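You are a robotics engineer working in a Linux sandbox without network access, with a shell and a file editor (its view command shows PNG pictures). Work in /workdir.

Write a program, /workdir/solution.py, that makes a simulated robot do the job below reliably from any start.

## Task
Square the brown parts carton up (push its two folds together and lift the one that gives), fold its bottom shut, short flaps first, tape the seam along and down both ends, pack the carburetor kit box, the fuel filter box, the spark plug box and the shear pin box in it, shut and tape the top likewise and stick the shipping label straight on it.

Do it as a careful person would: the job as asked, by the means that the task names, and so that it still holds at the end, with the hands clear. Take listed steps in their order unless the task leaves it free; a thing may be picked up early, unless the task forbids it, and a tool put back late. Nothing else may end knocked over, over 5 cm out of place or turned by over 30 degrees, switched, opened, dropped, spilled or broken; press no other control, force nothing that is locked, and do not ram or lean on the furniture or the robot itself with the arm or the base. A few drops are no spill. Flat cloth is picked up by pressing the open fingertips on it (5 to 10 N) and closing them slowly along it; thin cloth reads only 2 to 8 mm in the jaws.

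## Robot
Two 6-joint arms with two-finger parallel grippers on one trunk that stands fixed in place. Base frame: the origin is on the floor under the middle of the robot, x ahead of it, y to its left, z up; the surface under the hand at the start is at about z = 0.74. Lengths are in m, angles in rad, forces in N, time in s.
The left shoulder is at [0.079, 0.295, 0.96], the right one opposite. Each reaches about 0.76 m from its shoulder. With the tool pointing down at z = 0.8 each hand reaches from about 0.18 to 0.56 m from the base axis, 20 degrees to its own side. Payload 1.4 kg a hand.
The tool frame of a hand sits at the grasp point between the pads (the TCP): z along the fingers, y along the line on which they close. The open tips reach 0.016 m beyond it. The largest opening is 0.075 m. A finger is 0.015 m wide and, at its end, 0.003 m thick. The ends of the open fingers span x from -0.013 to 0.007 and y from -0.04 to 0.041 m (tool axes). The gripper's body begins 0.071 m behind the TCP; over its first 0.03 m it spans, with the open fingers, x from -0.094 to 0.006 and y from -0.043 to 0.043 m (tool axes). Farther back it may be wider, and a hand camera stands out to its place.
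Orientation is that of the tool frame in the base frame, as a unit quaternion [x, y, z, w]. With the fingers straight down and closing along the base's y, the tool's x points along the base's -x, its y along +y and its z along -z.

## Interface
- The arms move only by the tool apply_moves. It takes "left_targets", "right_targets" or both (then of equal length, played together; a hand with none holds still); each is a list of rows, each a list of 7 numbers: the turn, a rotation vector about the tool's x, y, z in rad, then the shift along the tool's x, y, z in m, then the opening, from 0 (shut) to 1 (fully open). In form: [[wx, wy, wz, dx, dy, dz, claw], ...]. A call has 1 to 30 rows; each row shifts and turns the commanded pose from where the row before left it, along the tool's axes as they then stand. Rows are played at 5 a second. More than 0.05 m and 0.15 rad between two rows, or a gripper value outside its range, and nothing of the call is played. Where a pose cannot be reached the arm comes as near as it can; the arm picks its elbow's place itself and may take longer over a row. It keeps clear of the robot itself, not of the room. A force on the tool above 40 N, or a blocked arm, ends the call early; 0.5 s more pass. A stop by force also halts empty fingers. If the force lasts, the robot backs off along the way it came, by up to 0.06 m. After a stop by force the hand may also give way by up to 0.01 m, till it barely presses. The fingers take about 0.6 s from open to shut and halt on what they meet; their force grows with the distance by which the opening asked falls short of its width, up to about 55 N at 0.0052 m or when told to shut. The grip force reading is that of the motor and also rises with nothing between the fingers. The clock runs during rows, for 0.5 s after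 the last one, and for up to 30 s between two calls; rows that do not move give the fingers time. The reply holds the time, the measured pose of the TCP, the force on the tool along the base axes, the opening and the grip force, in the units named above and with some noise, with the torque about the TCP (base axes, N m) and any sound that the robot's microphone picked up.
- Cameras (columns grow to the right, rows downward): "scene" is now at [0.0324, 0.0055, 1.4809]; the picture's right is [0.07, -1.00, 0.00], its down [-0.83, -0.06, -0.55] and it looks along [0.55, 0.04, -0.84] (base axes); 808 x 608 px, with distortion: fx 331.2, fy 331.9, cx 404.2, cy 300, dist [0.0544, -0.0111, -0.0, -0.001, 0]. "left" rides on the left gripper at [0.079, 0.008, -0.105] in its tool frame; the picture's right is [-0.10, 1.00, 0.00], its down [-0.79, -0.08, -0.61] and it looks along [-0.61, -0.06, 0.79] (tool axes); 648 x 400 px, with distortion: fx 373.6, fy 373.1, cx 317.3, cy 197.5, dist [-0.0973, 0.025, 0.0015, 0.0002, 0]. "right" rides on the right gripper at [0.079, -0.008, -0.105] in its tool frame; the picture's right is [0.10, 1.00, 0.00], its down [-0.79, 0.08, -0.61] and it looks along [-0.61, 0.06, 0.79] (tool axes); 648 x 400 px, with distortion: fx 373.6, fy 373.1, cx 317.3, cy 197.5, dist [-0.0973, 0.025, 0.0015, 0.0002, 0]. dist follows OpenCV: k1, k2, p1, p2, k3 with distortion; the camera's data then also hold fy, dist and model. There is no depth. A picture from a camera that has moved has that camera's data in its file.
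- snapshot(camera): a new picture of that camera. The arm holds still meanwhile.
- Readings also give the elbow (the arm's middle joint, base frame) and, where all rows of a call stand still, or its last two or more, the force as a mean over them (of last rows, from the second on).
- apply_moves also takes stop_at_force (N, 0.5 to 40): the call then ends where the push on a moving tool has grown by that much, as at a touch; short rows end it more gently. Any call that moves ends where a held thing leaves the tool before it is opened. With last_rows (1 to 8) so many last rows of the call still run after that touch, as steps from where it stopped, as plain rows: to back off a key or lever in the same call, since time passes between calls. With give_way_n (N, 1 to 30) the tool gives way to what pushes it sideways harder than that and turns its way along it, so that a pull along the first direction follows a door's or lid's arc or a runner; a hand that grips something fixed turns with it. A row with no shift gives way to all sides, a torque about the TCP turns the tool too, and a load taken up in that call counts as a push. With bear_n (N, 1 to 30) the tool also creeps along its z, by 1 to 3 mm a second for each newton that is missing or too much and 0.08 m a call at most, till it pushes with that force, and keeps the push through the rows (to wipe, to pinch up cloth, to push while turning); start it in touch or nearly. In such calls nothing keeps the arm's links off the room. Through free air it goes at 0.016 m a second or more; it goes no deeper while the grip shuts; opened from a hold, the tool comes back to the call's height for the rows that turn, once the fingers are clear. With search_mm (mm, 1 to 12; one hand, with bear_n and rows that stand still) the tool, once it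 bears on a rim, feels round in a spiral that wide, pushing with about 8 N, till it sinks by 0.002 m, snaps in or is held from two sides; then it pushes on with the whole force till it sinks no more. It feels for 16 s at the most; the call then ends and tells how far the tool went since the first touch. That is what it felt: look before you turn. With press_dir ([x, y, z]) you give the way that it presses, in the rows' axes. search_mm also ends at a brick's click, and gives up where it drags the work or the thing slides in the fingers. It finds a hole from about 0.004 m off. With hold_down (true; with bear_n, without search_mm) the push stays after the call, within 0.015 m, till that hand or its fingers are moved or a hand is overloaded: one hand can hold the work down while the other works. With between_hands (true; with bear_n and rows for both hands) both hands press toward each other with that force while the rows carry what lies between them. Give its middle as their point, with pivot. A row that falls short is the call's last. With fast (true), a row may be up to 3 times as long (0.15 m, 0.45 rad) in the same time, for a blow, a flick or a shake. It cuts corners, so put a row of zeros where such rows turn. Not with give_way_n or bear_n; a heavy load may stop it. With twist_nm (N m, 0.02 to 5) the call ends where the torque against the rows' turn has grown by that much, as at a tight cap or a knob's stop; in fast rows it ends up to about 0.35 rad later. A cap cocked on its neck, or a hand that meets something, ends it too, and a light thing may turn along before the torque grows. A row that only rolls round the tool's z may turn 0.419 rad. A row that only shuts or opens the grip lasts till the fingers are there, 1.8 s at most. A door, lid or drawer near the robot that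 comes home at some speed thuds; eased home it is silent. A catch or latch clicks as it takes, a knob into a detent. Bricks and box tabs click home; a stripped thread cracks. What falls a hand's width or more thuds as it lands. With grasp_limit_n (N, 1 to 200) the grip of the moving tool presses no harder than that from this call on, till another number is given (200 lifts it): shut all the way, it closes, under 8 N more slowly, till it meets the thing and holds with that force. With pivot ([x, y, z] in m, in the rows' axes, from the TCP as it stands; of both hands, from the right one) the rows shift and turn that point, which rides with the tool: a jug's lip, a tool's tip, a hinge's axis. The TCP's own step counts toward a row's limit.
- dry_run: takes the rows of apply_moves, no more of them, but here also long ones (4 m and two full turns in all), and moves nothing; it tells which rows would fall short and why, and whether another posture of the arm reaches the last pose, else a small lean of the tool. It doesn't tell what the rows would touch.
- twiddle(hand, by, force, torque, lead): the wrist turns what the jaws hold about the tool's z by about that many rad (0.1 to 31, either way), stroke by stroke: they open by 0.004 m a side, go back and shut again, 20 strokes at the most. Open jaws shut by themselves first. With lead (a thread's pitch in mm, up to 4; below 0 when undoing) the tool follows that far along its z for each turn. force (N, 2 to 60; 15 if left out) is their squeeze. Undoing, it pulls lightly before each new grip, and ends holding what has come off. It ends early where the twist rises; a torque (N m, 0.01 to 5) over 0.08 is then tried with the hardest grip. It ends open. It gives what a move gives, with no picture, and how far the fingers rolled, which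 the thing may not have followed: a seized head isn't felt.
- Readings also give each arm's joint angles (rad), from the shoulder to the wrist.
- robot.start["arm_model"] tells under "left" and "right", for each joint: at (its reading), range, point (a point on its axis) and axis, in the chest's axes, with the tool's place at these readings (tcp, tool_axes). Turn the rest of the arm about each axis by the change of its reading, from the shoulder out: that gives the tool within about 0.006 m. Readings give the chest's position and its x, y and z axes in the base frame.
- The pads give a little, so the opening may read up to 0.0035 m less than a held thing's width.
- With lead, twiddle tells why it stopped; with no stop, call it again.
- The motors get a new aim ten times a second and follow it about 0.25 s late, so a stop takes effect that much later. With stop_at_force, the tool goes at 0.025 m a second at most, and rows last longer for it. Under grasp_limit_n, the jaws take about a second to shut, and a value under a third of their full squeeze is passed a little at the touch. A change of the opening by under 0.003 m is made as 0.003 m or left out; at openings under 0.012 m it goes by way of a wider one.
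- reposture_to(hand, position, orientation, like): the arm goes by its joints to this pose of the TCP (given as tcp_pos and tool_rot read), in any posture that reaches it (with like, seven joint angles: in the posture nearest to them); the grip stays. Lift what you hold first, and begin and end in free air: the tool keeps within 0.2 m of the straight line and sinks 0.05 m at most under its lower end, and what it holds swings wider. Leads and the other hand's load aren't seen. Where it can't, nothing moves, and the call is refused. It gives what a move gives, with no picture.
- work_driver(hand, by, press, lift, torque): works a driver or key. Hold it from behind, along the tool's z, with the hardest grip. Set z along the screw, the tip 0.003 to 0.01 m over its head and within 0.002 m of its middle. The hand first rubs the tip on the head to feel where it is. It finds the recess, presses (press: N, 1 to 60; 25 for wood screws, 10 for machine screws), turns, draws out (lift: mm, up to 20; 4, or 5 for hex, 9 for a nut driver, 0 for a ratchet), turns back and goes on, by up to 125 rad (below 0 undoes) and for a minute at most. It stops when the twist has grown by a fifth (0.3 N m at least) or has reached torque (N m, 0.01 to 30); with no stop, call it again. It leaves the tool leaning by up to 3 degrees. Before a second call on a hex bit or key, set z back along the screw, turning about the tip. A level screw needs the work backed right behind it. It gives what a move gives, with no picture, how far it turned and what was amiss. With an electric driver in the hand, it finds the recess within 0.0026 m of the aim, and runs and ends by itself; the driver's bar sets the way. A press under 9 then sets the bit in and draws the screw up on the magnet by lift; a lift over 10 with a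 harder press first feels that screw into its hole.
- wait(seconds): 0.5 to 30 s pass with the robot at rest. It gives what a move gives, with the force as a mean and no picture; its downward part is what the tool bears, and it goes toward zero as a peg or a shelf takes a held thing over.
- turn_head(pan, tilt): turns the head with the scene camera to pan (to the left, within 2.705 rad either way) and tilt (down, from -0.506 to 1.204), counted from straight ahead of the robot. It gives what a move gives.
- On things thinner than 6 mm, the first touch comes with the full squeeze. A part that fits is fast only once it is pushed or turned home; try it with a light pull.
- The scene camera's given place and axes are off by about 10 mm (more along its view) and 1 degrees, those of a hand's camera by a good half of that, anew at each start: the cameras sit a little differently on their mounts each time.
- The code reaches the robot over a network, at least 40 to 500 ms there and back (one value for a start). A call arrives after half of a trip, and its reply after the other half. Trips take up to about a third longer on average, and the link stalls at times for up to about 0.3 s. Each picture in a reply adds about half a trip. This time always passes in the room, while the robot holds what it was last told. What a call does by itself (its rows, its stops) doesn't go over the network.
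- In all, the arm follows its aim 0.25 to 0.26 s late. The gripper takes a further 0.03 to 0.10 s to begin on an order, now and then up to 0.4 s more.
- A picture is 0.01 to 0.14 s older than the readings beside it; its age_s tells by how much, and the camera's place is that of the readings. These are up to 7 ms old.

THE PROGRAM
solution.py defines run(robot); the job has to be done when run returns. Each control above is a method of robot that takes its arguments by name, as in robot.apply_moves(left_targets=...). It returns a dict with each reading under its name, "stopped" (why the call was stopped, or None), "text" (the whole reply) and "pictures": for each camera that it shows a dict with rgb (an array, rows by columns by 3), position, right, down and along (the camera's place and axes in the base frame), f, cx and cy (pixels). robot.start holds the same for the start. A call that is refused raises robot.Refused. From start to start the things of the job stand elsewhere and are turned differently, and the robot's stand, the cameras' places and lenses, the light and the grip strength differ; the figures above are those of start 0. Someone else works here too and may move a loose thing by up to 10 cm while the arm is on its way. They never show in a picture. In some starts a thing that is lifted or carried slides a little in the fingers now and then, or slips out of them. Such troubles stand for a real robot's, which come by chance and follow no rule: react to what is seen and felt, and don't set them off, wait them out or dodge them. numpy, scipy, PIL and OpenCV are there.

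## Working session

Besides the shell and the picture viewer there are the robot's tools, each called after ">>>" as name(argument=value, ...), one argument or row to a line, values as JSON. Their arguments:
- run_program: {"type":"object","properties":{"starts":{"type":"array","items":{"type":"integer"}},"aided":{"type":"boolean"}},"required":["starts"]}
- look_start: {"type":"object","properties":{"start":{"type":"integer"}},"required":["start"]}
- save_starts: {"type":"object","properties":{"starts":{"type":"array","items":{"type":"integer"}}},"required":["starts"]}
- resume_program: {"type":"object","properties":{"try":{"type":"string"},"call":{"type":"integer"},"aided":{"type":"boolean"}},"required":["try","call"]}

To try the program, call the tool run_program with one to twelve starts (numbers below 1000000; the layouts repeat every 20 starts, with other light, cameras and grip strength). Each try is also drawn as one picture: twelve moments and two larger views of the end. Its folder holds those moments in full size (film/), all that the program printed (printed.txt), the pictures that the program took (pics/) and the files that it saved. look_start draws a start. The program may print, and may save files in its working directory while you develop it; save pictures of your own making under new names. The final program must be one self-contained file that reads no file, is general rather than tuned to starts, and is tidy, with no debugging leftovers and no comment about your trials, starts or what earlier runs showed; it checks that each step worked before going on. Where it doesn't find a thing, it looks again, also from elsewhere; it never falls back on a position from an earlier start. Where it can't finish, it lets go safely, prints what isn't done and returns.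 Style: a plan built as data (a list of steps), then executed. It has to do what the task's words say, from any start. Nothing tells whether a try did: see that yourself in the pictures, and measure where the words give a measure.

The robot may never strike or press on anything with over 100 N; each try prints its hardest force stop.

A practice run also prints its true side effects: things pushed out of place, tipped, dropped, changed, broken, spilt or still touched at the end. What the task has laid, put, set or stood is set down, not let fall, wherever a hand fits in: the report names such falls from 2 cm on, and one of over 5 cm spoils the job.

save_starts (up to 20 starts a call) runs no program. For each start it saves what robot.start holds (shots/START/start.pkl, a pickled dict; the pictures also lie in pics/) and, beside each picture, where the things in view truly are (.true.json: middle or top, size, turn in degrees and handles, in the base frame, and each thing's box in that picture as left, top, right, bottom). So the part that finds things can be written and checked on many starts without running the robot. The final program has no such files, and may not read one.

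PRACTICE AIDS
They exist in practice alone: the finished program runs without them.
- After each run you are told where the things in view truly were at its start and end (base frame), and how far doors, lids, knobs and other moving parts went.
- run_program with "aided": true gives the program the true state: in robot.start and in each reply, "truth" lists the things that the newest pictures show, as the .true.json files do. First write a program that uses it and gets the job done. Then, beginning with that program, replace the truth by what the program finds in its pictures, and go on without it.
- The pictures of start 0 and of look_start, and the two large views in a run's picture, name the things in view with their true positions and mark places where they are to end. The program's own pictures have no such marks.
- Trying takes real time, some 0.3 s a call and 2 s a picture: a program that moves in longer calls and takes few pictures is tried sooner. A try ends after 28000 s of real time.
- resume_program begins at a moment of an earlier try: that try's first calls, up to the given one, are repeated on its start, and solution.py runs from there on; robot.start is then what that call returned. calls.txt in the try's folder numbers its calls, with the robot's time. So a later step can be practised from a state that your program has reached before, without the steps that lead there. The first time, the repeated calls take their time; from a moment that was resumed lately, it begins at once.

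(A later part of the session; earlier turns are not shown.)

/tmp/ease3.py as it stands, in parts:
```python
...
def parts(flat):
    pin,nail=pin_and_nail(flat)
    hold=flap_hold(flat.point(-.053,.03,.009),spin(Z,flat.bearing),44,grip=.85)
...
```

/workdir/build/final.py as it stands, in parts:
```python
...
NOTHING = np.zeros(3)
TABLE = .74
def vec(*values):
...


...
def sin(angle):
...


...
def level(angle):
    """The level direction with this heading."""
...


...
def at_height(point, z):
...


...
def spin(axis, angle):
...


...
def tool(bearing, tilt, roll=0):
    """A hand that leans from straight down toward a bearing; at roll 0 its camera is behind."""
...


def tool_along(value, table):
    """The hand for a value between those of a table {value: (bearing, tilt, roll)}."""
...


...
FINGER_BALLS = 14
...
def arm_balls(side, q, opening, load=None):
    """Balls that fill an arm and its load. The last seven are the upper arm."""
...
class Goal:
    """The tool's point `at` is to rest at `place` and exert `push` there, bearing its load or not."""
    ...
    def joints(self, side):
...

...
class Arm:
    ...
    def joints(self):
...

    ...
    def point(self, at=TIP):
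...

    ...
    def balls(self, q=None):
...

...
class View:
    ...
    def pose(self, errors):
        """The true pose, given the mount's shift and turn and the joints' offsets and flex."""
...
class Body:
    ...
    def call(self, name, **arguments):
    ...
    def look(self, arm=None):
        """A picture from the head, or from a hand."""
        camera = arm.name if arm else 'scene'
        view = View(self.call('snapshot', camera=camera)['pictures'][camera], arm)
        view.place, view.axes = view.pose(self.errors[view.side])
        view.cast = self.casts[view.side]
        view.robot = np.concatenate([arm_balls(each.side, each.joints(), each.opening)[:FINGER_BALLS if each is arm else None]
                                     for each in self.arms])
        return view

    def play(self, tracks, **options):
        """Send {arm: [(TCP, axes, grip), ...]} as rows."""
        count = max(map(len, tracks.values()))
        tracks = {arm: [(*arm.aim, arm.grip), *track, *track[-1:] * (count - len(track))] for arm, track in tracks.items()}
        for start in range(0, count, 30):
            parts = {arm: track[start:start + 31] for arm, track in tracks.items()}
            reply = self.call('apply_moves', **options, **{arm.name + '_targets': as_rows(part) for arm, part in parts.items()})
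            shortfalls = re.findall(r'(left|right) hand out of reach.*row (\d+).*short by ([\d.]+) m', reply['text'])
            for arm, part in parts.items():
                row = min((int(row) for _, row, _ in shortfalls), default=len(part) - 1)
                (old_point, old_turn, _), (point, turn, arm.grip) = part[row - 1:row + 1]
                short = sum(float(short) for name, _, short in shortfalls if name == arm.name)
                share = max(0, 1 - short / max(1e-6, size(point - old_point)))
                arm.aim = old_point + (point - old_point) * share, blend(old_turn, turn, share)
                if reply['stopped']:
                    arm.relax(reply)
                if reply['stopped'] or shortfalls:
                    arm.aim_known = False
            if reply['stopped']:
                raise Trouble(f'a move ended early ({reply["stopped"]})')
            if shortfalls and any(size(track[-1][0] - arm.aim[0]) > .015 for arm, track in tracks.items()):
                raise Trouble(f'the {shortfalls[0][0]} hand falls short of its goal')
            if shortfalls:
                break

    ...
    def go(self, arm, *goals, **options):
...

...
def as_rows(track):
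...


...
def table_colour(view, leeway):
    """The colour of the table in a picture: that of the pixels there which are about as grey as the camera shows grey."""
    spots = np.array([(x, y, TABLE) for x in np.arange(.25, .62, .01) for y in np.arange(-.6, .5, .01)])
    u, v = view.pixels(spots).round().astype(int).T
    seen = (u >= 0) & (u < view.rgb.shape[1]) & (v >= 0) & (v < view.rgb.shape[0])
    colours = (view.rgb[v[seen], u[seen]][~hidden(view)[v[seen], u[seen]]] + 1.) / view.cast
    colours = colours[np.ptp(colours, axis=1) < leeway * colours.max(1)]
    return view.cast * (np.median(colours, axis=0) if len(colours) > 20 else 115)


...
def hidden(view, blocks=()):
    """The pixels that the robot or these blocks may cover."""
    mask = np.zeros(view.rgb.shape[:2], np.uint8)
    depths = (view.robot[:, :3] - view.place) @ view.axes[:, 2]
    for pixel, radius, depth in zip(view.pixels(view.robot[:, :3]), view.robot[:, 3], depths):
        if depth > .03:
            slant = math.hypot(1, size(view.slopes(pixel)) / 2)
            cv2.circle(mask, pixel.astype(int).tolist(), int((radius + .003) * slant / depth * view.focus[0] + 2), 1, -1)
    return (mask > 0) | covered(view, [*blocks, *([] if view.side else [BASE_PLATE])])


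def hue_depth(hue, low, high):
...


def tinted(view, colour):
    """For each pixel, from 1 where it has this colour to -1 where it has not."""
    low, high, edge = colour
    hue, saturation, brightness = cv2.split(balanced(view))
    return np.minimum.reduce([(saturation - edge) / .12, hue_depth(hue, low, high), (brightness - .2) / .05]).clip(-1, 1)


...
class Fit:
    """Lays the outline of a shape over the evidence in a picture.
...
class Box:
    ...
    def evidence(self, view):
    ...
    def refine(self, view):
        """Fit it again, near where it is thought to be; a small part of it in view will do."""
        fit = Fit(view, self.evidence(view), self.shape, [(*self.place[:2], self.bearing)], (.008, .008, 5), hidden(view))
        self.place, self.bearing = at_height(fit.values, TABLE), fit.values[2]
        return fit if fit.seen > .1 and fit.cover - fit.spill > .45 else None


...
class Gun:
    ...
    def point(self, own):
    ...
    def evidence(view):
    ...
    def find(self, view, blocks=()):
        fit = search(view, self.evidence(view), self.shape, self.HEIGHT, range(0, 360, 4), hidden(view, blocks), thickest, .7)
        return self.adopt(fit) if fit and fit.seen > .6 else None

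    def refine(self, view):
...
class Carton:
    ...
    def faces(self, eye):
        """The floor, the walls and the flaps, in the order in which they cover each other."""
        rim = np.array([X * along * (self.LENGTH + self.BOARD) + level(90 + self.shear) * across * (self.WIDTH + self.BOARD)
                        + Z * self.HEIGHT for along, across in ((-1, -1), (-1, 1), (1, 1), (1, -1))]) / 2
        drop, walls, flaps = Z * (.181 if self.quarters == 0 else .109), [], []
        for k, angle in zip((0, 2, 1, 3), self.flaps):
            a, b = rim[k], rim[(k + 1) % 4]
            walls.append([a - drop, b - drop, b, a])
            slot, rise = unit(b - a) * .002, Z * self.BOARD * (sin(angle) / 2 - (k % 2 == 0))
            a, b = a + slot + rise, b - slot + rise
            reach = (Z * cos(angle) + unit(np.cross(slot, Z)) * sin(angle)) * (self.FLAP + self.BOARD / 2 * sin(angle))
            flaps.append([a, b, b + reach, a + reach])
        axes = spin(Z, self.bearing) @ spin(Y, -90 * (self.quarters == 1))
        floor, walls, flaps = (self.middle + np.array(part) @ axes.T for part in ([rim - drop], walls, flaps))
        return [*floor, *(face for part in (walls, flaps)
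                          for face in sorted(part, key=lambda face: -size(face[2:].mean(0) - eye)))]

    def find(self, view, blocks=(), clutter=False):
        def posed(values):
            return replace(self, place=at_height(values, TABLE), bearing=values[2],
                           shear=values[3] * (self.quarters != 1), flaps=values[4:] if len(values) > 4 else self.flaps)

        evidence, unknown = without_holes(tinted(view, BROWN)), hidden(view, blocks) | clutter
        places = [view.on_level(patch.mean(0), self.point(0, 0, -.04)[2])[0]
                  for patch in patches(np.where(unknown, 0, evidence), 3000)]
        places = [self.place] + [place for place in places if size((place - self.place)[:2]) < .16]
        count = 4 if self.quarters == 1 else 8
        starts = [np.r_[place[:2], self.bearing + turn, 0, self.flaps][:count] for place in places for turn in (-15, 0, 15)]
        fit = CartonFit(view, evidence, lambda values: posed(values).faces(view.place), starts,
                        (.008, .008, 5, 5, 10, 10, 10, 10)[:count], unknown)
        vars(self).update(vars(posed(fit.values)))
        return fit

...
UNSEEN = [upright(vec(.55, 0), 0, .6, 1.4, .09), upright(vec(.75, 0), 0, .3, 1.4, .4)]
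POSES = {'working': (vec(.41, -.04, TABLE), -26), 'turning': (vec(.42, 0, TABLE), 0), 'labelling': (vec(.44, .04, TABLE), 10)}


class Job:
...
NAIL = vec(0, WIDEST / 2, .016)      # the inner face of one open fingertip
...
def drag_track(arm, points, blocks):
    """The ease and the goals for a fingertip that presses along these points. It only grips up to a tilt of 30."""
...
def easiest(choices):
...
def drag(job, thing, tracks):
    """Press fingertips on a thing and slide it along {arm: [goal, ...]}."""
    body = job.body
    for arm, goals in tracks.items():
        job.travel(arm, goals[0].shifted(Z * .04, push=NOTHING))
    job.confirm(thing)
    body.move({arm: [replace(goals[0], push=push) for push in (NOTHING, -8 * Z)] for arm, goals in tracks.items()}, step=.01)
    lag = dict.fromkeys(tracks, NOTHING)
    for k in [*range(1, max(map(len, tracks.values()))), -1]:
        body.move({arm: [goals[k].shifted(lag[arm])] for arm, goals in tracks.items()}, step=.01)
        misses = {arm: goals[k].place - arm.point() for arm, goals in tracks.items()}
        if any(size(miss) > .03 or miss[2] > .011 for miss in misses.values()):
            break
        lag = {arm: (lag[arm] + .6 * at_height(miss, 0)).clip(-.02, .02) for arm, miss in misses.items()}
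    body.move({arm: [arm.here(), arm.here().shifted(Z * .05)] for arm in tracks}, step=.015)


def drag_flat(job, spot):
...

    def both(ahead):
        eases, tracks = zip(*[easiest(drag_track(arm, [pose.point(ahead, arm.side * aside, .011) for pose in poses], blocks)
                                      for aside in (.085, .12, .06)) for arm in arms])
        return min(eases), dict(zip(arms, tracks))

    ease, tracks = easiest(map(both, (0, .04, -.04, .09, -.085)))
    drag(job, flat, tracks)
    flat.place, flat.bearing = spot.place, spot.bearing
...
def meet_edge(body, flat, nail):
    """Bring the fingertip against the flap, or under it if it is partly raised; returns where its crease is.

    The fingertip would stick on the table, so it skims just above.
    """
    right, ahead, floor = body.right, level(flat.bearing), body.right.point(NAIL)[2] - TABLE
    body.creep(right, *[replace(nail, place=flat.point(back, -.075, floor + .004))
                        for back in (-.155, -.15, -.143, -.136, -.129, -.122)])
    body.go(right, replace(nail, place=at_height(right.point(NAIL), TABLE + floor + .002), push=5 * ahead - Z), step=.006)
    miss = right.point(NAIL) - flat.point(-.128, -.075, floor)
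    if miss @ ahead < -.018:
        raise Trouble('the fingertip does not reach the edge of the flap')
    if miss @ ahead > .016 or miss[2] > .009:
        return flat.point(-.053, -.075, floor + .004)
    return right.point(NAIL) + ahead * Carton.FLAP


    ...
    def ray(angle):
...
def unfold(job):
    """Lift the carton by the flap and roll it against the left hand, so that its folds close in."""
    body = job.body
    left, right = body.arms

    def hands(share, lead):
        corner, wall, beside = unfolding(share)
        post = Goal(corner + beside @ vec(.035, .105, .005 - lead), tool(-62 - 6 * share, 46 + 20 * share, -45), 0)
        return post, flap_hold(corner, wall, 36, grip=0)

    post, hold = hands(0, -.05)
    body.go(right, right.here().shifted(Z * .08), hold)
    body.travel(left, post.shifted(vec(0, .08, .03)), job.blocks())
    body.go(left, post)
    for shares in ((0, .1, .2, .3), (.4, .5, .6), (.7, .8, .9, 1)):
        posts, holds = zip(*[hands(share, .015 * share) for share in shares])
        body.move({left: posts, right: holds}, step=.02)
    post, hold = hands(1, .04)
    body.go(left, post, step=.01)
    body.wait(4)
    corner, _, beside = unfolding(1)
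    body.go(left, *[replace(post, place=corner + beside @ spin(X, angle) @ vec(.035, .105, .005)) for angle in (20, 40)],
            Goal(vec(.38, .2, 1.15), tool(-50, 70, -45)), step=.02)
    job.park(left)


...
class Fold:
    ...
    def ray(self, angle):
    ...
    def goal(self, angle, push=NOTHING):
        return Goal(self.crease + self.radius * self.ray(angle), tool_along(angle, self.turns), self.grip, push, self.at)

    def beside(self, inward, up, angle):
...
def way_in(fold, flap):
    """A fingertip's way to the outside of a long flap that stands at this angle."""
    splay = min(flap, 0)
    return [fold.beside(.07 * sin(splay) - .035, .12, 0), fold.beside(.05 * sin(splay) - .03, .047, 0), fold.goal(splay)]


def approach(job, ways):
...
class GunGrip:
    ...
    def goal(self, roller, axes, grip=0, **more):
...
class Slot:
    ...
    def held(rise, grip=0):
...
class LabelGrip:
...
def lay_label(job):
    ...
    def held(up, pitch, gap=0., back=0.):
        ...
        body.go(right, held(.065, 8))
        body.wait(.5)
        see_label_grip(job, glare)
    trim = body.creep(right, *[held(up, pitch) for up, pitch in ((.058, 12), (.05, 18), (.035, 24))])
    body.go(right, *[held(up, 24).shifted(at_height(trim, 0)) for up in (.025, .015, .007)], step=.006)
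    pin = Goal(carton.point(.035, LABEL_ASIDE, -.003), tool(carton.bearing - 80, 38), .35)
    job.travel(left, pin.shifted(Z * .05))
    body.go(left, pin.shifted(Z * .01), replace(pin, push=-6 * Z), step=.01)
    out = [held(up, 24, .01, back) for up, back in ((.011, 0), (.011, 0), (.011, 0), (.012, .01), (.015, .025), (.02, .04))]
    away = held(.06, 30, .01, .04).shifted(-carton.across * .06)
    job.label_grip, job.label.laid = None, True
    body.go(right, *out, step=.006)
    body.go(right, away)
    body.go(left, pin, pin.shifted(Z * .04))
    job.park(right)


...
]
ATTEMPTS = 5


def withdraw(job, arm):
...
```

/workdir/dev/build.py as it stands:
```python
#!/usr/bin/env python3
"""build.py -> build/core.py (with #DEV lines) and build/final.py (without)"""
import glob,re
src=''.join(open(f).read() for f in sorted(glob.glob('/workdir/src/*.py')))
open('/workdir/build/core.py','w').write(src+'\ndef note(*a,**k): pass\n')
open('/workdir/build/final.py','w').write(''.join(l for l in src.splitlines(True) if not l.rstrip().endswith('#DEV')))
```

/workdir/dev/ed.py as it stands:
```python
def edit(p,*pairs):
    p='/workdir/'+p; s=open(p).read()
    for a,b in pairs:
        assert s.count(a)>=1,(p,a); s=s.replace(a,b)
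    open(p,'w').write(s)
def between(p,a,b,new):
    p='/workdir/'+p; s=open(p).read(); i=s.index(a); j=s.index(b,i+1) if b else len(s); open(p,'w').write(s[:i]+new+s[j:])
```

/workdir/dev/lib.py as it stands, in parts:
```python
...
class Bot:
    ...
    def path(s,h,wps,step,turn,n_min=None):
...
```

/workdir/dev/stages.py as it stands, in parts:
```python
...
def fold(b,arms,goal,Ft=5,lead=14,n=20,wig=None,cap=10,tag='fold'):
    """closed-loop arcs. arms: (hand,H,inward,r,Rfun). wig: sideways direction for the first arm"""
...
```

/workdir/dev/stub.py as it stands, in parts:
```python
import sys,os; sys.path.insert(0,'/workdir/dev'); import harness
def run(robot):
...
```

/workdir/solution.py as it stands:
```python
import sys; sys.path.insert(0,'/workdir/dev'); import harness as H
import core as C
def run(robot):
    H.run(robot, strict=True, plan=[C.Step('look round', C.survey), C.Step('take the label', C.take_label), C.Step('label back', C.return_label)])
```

```bash
cd /workdir; grep -v '#DEV$' src/70_pack.py
```

```text
# ---------------------------------------------------------------------------------------------
# The boxes
# ---------------------------------------------------------------------------------------------

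@dataclass
class BoxGrip:
    """A grip across a box: the fingertips' distance from its middle, the hand's tilt and its depth."""
    along: float
    tilt: float
    depth: float = .013

    def tip(self, box):
        return vec(self.along, 0, box.measures[2] / 2 - self.depth)

    def goal(self, box, middle, axes, grip=0):
        return Goal(middle + axes @ self.tip(box), axes @ tool(0, self.tilt), grip)

    def lying(self, box, rise=0., grip=0):
        return self.goal(box, box.block().middle + Z * rise, spin(Z, box.bearing), grip)

    def backed(self, box, distance):
        """The open hand on its way in along its own axis, which keeps the box in its camera's view."""
        goal = self.lying(box, 0, 1)
        return goal.shifted(-goal.turn[:, 2] * distance)

    def load(self, box):
        length, width, height = box.measures
        balls = np.concatenate([ball_row(vec(height - length, side, 0) / 2, vec(length - height, side, 0) / 2,
                                         height / 2, 4) for side in (height - width, width - height)])
        return Load(np.c_[(balls[:, :3] - self.tip(box)) @ tool(0, self.tilt) + TIP, balls[:, 3]])


@dataclass
class Slot:
    """A box's place on the carton's floor: its middle along the seam, and its inner side across."""
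    along: float
    across: float
    hold: BoxGrip
    lean: float


# The hand only fits into the middle of the carton, so it holds each box by an end, and leans.
SLOTS = [Slot(-.046, .010, BoxGrip(.038, 3), 14), Slot(-.050, -.014, BoxGrip(.030, 3), -11),
         Slot(.048, -.010, BoxGrip(-.034, 12), -14), Slot(.050, .013, BoxGrip(-.025, 16), 12)]


BESIDE_CARTON = upright(vec(.46, .145), -40, .1, .11, .04)     # kept free, to bring far boxes within easy reach
SEARCHES = [(.025, 0), (.0125, 0), (.0125, .04)]    # the step between spots, and how far they may reach into that
LEAST_EASE = -.02
ANY_GRIPS = [[BoxGrip(along, tilt, .018) for along in (0, -.025, .025)] for tilt in (0, 10, 20, 30, 40, 45, 50)]


def work_edge(job):
    """The left edge of the part of the table on which the carton is handled. It gives way to the label's feeder."""
    return max(np.arange(.235, .316, .01), key=lambda edge: min(
        -.025, upright(vec(.4, edge - .235), 0, .42, .47, .01).floor_gap(job.label.feeder())))


def out_of_way(box, edge):
    """How far a box lies to the left of the work area. Beyond its far left corner counts as just outside."""
    x, y, _ = box.block().corners().T
    return max(y.min() - edge, min(-.015, ((x + y).min() - edge - .46) * .7))


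def grip_ease(job, box, hold, lying):
    blocks = [block.grown(-.009) if block.half.min() > .01 else block for block in job.blocks(box)]
    goals = hold.lying(lying, 0, 1), hold.lying(lying, .04, 1), hold.backed(lying, .04)
    return min(.25, *(job.body.left.comfort(goal, blocks) for goal in goals))


def grip_merit(choice):
    ease, hold, bearing = choice
    return ease - .001 * hold.tilt - abs(hold.along) - 1e-4 * abs(bearing)


def best_grip(job, box, holds, step=NOTHING):
    """The easiest of these grips on a box as it lies, or a step from there: its ease, the grip and the box's bearing."""
    turns = [replace(box, place=box.place + step, bearing=nearest(box.bearing + flip, 0)) for flip in (0, 180)]
    return max(((grip_ease(job, box, hold, turned), hold, turned.bearing) for hold in holds for turned in turns),
               key=grip_merit)


def see_box(body, box, find, trust):
    """Correct a box's place by the left hand's camera, which is less sure along the box than across it."""
    body.wait(.5)
    seen, lengthwise = replace(box), level(box.bearing)
    fit = find(seen, body.look(body.left))
    shift, turn = seen.place - box.place, nearest(seen.bearing - box.bearing, 0, 180)
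    if not fit or size(shift) > .027 or abs(turn) > 15:
        raise Trouble(f'the {box.name} is not where it was')
    box.place = box.place + shift - lengthwise * (shift @ lengthwise) * (1 - trust)
    box.bearing += turn * trust


def check_grip(arm, box):
    if abs(arm.opening - box.measures[1] + .001) > .005:
        raise Trouble(f'the {box.name} is not between the fingers')


def grip_box(job, box, hold, bearing):
    """Look at a box from close by, take it and lift it off the table."""
    body, left = job.body, job.body.left
    box.bearing = bearing
    trust = np.interp(hold.tilt, (15, 45), (1, .2))     # the more the hand tilts, the more level its camera looks
    views = [replace(hold, along=along).backed(box, .075) for along in (-.015, 0, hold.along)]
    job.travel(left, max(views, key=lambda goal: min(.2, left.comfort(goal))))
    see_box(body, box, Box.find, trust)
    body.go(left, left.ease(hold.backed(box, .055)), hold.backed(box, .035), step=.015)
    see_box(body, box, Box.refine, trust / 2)
    trim = body.creep(left, *[hold.backed(box, distance) for distance in (.032, .024, .014, .006, 0)])
    body.set_grip(left, 0, grasp_limit_n=15)
    check_grip(left, box)
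    left.load, left.put_back = hold.load(box), partial(put_box, job, box, hold, replace(box))
    body.go(left, hold.lying(box, .015).shifted(trim), left.ease(hold.lying(box, .05)), step=.012)


def put_box(job, box, hold, spot):
    """Set the held box down on the table."""
    body, left = job.body, job.body.left
    job.travel(left, hold.lying(spot, .05), box)
    trim = body.creep(left, *[hold.lying(spot, rise) for rise in (.025, .012, .004, -.003)])
    body.release(left, 1)
    box.place, box.bearing = spot.place, spot.bearing
    body.go(left, hold.lying(box, .03, 1).shifted(trim), left.ease(hold.lying(box, .08, 1)), step=.015)
    job.park(left)


def free_spots(job, box, step, inroad):
    """Spots for a box, with the room round them: out of the work area or, once the carton stands, in view beside it."""
    blocks, edge = job.blocks(box), work_edge(job)
    for x, y, bearing in product(np.arange(.3, .7, step), np.arange(.025, .52, step), (-45, -20, 0, 30)):
        spot = replace(box, place=vec(x, y, TABLE), bearing=bearing)
        if job.carton:
            room = .025 + job.carton.block().gap(ball_row(spot.place, job.view.place, 0, 40))
        else:
            room = min(.045 + out_of_way(spot, edge), .03 + inroad + spot.block().floor_gap(BESIDE_CARTON))
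        room = min(room, *(spot.block().floor_gap(block) for block in blocks))
        if room > .02 and job.table.inset(spot.block().corners()) > .015:
            yield spot, room


def plan_move(job, box, picks, spots):
    """The best of these grips with the box's bearing, and of these spots; at best, it is easy to pack from there."""
    packing, plans = SLOTS[job.boxes.index(box)].hold, []
    spots = [(spot, 4 * room, grip_ease(job, box, packing, spot)) for spot, room in spots]
    for pick, hold, bearing in sorted(picks, key=grip_merit, reverse=True):
        for spot, room, packable in spots:
            ease = min(room, grip_ease(job, box, hold, spot))
            second_best = packable / 5 if job.carton else (spot.place[:2].sum() - 1) / 2
            merit = 3 * min(pick, ease, .1) + max(min(ease, packable), second_best) - .1 * size(spot.place - box.place)
            if ease > LEAST_EASE:
                plans.append((merit, hold, bearing, spot))
        if any(merit > .42 for merit, *_ in plans):
            break
    return max(plans, key=lambda plan: plan[0])[1:] if plans else None


def drag_box(job, box):
    """Slide a box that cannot be gripped as it lies to where it can, under a fingertip."""
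    blocks = [block for block in job.blocks(box) if block.half[2]]

    def moved(step):
        return replace(box, place=box.place + step)

    def room(step):
        return min(moved(step).block().floor_gap(block) for block in blocks)

    def merit(step):
        squeeze = min(room(NOTHING), .01) - min(room(step * share) for share in (.25, .5, .75, 1))
        ease = best_grip(job, box, [holds[0] for holds in ANY_GRIPS[::2]], step)[0]
        return min(ease, 10 * job.table.inset(moved(step).block().corners())) - size(step) - 30 * max(0, squeeze)

    step = max((level(angle) * distance for angle in range(60, 300, 20) for distance in (.04, .07, .11)), key=merit)
    points = [at_height(box.place + step * share, TABLE + box.measures[2] + .002) for share in np.linspace(0, 1, 5)]
    ease, track, arm = easiest((*drag_track(arm, points, blocks), arm) for arm in job.body.arms)
    if ease > LEAST_EASE:
        drag(job, box, {arm: track})
        box.place = box.place + step
        job.park(arm)
        job.find(box)


def move_box(job, box, worthwhile=lambda spot: True):
    """Move a box to a better spot; tells whether there is one."""
    def possible_grips():
        return [pick for pick in (best_grip(job, box, holds) for holds in ANY_GRIPS) if pick[0] > LEAST_EASE]

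    if not possible_grips():
        drag_box(job, box)
    picks = possible_grips()
    if not picks:
        raise Trouble(f'the {box.name} is out of reach')
    plans = (plan_move(job, box, picks, free_spots(job, box, *search)) for search in SEARCHES)
    hold, bearing, spot = next(filter(None, plans), (None, None, None))
    if spot is None or not worthwhile(spot):
        return False
    grip_box(job, box, hold, bearing)
    check_grip(job.body.left, box)
    put_box(job, box, hold, spot)
    job.find(box)
    return True


def clear_work_area(job):
    """Move the boxes out of the work area, to where the carton neither meets nor hides them."""
    edge = work_edge(job)
    for box in sorted(job.boxes, key=lambda box: -box.place[1]):
        job.find(box)
        was = out_of_way(box, edge)
        if was < 0 and not move_box(job, box, lambda spot: out_of_way(spot, edge) > was + .005) and was < -.035:
            raise Trouble(f'there is no room for the {box.name}')


def spread_near_flap(job):
    """Bend the near flap outward, out of the way of the hand's camera. The right hand holds the far one."""
    body, carton = job.body, keep_in_place(job)
    left, right = body.arms
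    fold = Fold(left, carton.point(-.107, 0, -.008), -carton.along, {0: (carton.bearing, 20, 0)}, 1, .048)
    pinch = Goal(carton.point(.107, 0, .035), tool(carton.bearing + 90, 35), .8)
    job.travel(left, fold.beside(-.035, .11, 0))
    job.travel(right, pinch.shifted(Z * .08))
    body.move({left: [fold.beside(-.035, .045, 0)], right: [pinch]}, step=.015)
    body.set_grip(right, 0, grasp_limit_n=200)
    right.put_back = partial(body.release, right, pinch.grip)
    if not .0012 < right.opening < .009:
        raise Trouble('the far flap is not between the fingers')
    body.go(left, fold.goal(-5, 2 * fold.inward), step=.012)
    turn_flaps(body, [fold], 60, right.here(push=-3 * Z))
    body.wait(4)
    body.move({left: [fold.goal(30), fold.beside(0, .06, 0), fold.beside(0, .11, 0)], right: [right.here()]}, step=.02)
    right.put_back()
    body.go(right, pinch.shifted(Z * .08), step=.02)
    job.park()
    if job.see_carton([-35, 0, 0, 0]).flaps[0] > -25:
        raise Trouble('the near flap does not stay out of the way')


def seen_packed(job, box):
    """Whether the head's last picture shows the box through the carton's mouth, and not on the table."""
    carton, view = job.carton, job.view
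    mouth = upright(carton.place, carton.bearing, Carton.LENGTH, Carton.WIDTH, 0, TABLE + Carton.HEIGHT)
    inside = covered(view, [mouth]) & binary_opening(box.tint(view) > 0, np.ones((3, 3)))
    box.packed = inside.sum() > 100 and not replace(box).find(view, [job.gun.block(), carton.block()])
    return box.packed


def pack(job, number):
    """Set a box down in its slot in the carton."""
    body, left, box, slot = job.body, job.body.left, job.boxes[number], SLOTS[number]
    carton = keep_in_place(job)
    if seen_packed(job, box):
        return
    job.find(box)
    for wanted in (.14, .1, .05):
        ease = best_grip(job, box, [slot.hold])[0]
        if ease < wanted:
            move_box(job, box, lambda spot: ease < .02 or grip_ease(job, box, slot.hold, spot) > ease + .05)
    _, hold, bearing = best_grip(job, box, [slot.hold])
    grip_box(job, box, hold, bearing)
    _, width, height = box.measures
    side = math.copysign(1, slot.across)

    def held(rise, grip=0):
        free = np.clip((rise - .045) / .05, 0, 1)
        axes = spin(Z, carton.bearing) @ spin(X, slot.lean * (1 - free))
        edge = carton.point(slot.along * (1 - .2 * free), slot.across * (1 - free) - side * width / 2 * free, 0)
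        middle = at_height(edge, TABLE + 2 * Carton.BOARD + rise) + axes @ vec(0, side * width, height) / 2
        return left.ease(hold.goal(box, middle, axes, grip), .1)

    job.travel(left, held(.24), box)
    check_grip(left, box)
    body.go(left, *[held(rise) for rise in (.19, .16, .13, .1)], step=.02)
    trim = body.creep(left, *[held(rise) for rise in (.075, .055, .04, .025, .01, -.002)])
    loose = (width + .008) / WIDEST
    body.release(left, loose)
    box.packed = True
    body.go(left, held(.02, loose).shifted(trim), *[held(rise, loose) for rise in (.045, .07, .1, .13)], step=.015)
    body.go(left, *[held(rise, loose) for rise in (.16, .19, .23)])
    job.park(left)
    job.see_carton()
    if not seen_packed(job, box):
        raise Trouble(f'the {box.name} is not in the carton')
```

```bash
cd /workdir; cat > /tmp/e.py <<'EOF'
import sys; sys.path.insert(0,'/workdir/dev')
from ed import *
edit('src/40_body.py',
("""        view.robot = np.concatenate([arm_balls(each.side, each.joints(), each.opening)[:FINGER_BALLS if each is arm else None]
                                     for each in self.arms])
""","""        balls = {each: arm_balls(each.side, each.joints(), each.opening) for each in self.arms}
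        view.robot = np.concatenate([balls[each][:FINGER_BALLS if each is arm else None] for each in self.arms])
"""),
("""        tracks = {arm: [(*arm.aim, arm.grip), *track, *track[-1:] * (count - len(track))] for arm, track in tracks.items()}
""","""        tracks = {arm: [(*arm.aim, arm.grip), *track, *track[-1:] * (count - len(track))]
                  for arm, track in tracks.items()}
"""),
("""            reply = self.call('apply_moves', **options, **{arm.name + '_targets': as_rows(part) for arm, part in parts.items()})
""","""            rows = {arm.name + '_targets': as_rows(part) for arm, part in parts.items()}
            reply = self.call('apply_moves', **rows, **options)
"""))
edit('src/50_things.py',
("The colour of the table in a picture: that of the pixels there which are about as grey as the camera shows grey.",
 "The colour of the table in a picture: that of the pixels there which are about grey for this camera."),
("""            cv2.circle(mask, pixel.astype(int).tolist(), int((radius + .003) * slant / depth * view.focus[0] + 2), 1, -1)
""","""            shown = (radius + .003) * slant / depth * view.focus[0]
            cv2.circle(mask, pixel.astype(int).tolist(), int(shown + 2), 1, -1)
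"""),
("""    return np.minimum.reduce([(saturation - edge) / .12, hue_depth(hue, low, high), (brightness - .2) / .05]).clip(-1, 1)
""","""    depths = (saturation - edge) / .12, hue_depth(hue, low, high), (brightness - .2) / .05
    return np.minimum.reduce(depths).clip(-1, 1)
"""),
("""        fit = Fit(view, self.evidence(view), self.shape, [(*self.place[:2], self.bearing)], (.008, .008, 5), hidden(view))
""","""        starts = [(*self.place[:2], self.bearing)]
        fit = Fit(view, self.evidence(view), self.shape, starts, (.008, .008, 5), hidden(view))
"""),
("""range(0, 360, 4), hidden(view, blocks), thickest, .7)
""","""range(0, 360, 4), hidden(view, blocks),
                     thickest, .7)
"""),
("""        rim = np.array([X * along * (self.LENGTH + self.BOARD) + level(90 + self.shear) * across * (self.WIDTH + self.BOARD)
                        + Z * self.HEIGHT for along, across in ((-1, -1), (-1, 1), (1, 1), (1, -1))]) / 2
""","""        length, width = X * (self.LENGTH + self.BOARD), level(90 + self.shear) * (self.WIDTH + self.BOARD)
        rim = np.array([length * along + width * across + Z * self.HEIGHT
                        for along, across in ((-1, -1), (-1, 1), (1, 1), (1, -1))]) / 2
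"""),
("""self.flaps][:count] for place in places for turn in (-15, 0, 15)]
""","""self.flaps][:count]
                  for place in places for turn in (-15, 0, 15)]
"""))
edit('src/60_job.py',
("""(vec(.42, 0, TABLE), 0), 'labelling'""","""(vec(.42, 0, TABLE), 0),
         'labelling'"""))
edit('src/62_square.py',
("""for push in (NOTHING, -8 * Z)] for arm, goals in tracks.items()}, step=.01)
""","""for push in (NOTHING, -8 * Z)] for arm, goals in tracks.items()},
              step=.01)
"""),
("""    def both(ahead):
        eases, tracks = zip(*[easiest(drag_track(arm, [pose.point(ahead, arm.side * aside, .011) for pose in poses], blocks)
                                      for aside in (.085, .12, .06)) for arm in arms])
        return min(eases), dict(zip(arms, tracks))

    ease, tracks = easiest(map(both, (0, .04, -.04, .09, -.085)))
""","""    def one(arm, ahead):
        return easiest(drag_track(arm, [pose.point(ahead, arm.side * aside, .011) for pose in poses], blocks)
                       for aside in (.085, .12, .06))

    def both(ahead):
        eases, tracks = zip(*[one(arm, ahead) for arm in arms])
        return min(eases), dict(zip(arms, tracks))

    _, tracks = easiest(map(both, (0, .04, -.04, .09, -.085)))
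"""),
("""    body.go(right, replace(nail, place=at_height(right.point(NAIL), TABLE + floor + .002), push=5 * ahead - Z), step=.006)
""","""    lowered = at_height(right.point(NAIL), TABLE + floor + .002)
    body.go(right, replace(nail, place=lowered, push=5 * ahead - Z), step=.006)
"""),
("""    body.go(left, *[replace(post, place=corner + beside @ spin(X, angle) @ vec(.035, .105, .005)) for angle in (20, 40)],
            Goal(vec(.38, .2, 1.15), tool(-50, 70, -45)), step=.02)
""","""    yielding = [replace(post, place=corner + beside @ spin(X, angle) @ vec(.035, .105, .005)) for angle in (20, 40)]
    body.go(left, *yielding, Goal(vec(.38, .2, 1.15), tool(-50, 70, -45)), step=.02)
"""))
edit('src/64_flaps.py',
("""        return Goal(self.crease + self.radius * self.ray(angle), tool_along(angle, self.turns), self.grip, push, self.at)
""","""        place = self.crease + self.radius * self.ray(angle)
        return Goal(place, tool_along(angle, self.turns), self.grip, push, self.at)
"""),
("""    return [fold.beside(.07 * sin(splay) - .035, .12, 0), fold.beside(.05 * sin(splay) - .03, .047, 0), fold.goal(splay)]
""","""    return [fold.beside(.07 * sin(splay) - .035, .12, 0), fold.beside(.05 * sin(splay) - .03, .047, 0),
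            fold.goal(splay)]
"""))
edit('src/70_pack.py',
("The easiest of these grips on a box as it lies, or a step from there: its ease, the grip and the box's bearing.",
 "The easiest of these grips on a box where it lies, or a step on: its ease, the grip and the box's bearing."))
edit('src/72_label.py',
("""    out = [held(up, 24, .01, back) for up, back in ((.011, 0), (.011, 0), (.011, 0), (.012, .01), (.015, .025), (.02, .04))]
""","""    out = [held(up, 24, .01, back) for up, back in [(.011, 0)] * 3 + [(.012, .01), (.015, .025), (.02, .04)]]
"""))
EOF
python3 /tmp/e.py; python3 dev/build.py; python3 dev/lint.py; diff keep/final_115.py build/final.py | grep -c '^[<>]'; grep -n -i "DEV\|note(\|trial\|start [0-9]\|open(" build/final.py | head; python3 -c "
import sys; sys.path.insert(0,'build'); import final; print(len(final.PLAN))"; sed -n '/^def carry_out/,$p' build/final.py
```

```text
67
34
def carry_out(job, number, troubles):
    """Do a step; returns the number of the next one, or None if the job cannot go on."""
    step = PLAN[number]
    try:
        step.do(job, *step.arguments)
        return number + 1
    except Trouble as trouble:
        print(f'Trying to {step.what}: {trouble}.')
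    troubles[number] += 1
    if let_go(job) and troubles[number] < ATTEMPTS:
        return number - step.back
    if job.label_grip:
        job.body.right.put_back = partial(return_label, job)
        let_go(job)
    print('Not done:', '; '.join(step.what for step in PLAN[number:]) + '.')
    return None


def run(robot):
    job, troubles, number = Job(Body(robot)), Counter(), 0
    while number is not None and number < len(PLAN):
        number = carry_out(job, number, troubles)
    if number is not None:
        print('The carton is packed, taped and labelled.')
```

```bash
cd /workdir; cat > /tmp/e.py <<'EOF'
import sys; sys.path.insert(0,'/workdir/dev')
from ed import *
edit('src/90_plan.py',
("ATTEMPTS = 5\n","ATTEMPTS = 5\nTROUBLES = (Trouble, ValueError, IndexError, cv2.error)     # the last three come of pictures that make no sense\n"),
("except Trouble as trouble:","except TROUBLES as trouble:"))
EOF
python3 /tmp/e.py; python3 dev/build.py; python3 dev/lint.py; cp build/final.py solution.py; cp build/final.py keep/final_117.py; rm -rf keep/src_117; cp -r src keep/src_117
```

```text
(no output)
```

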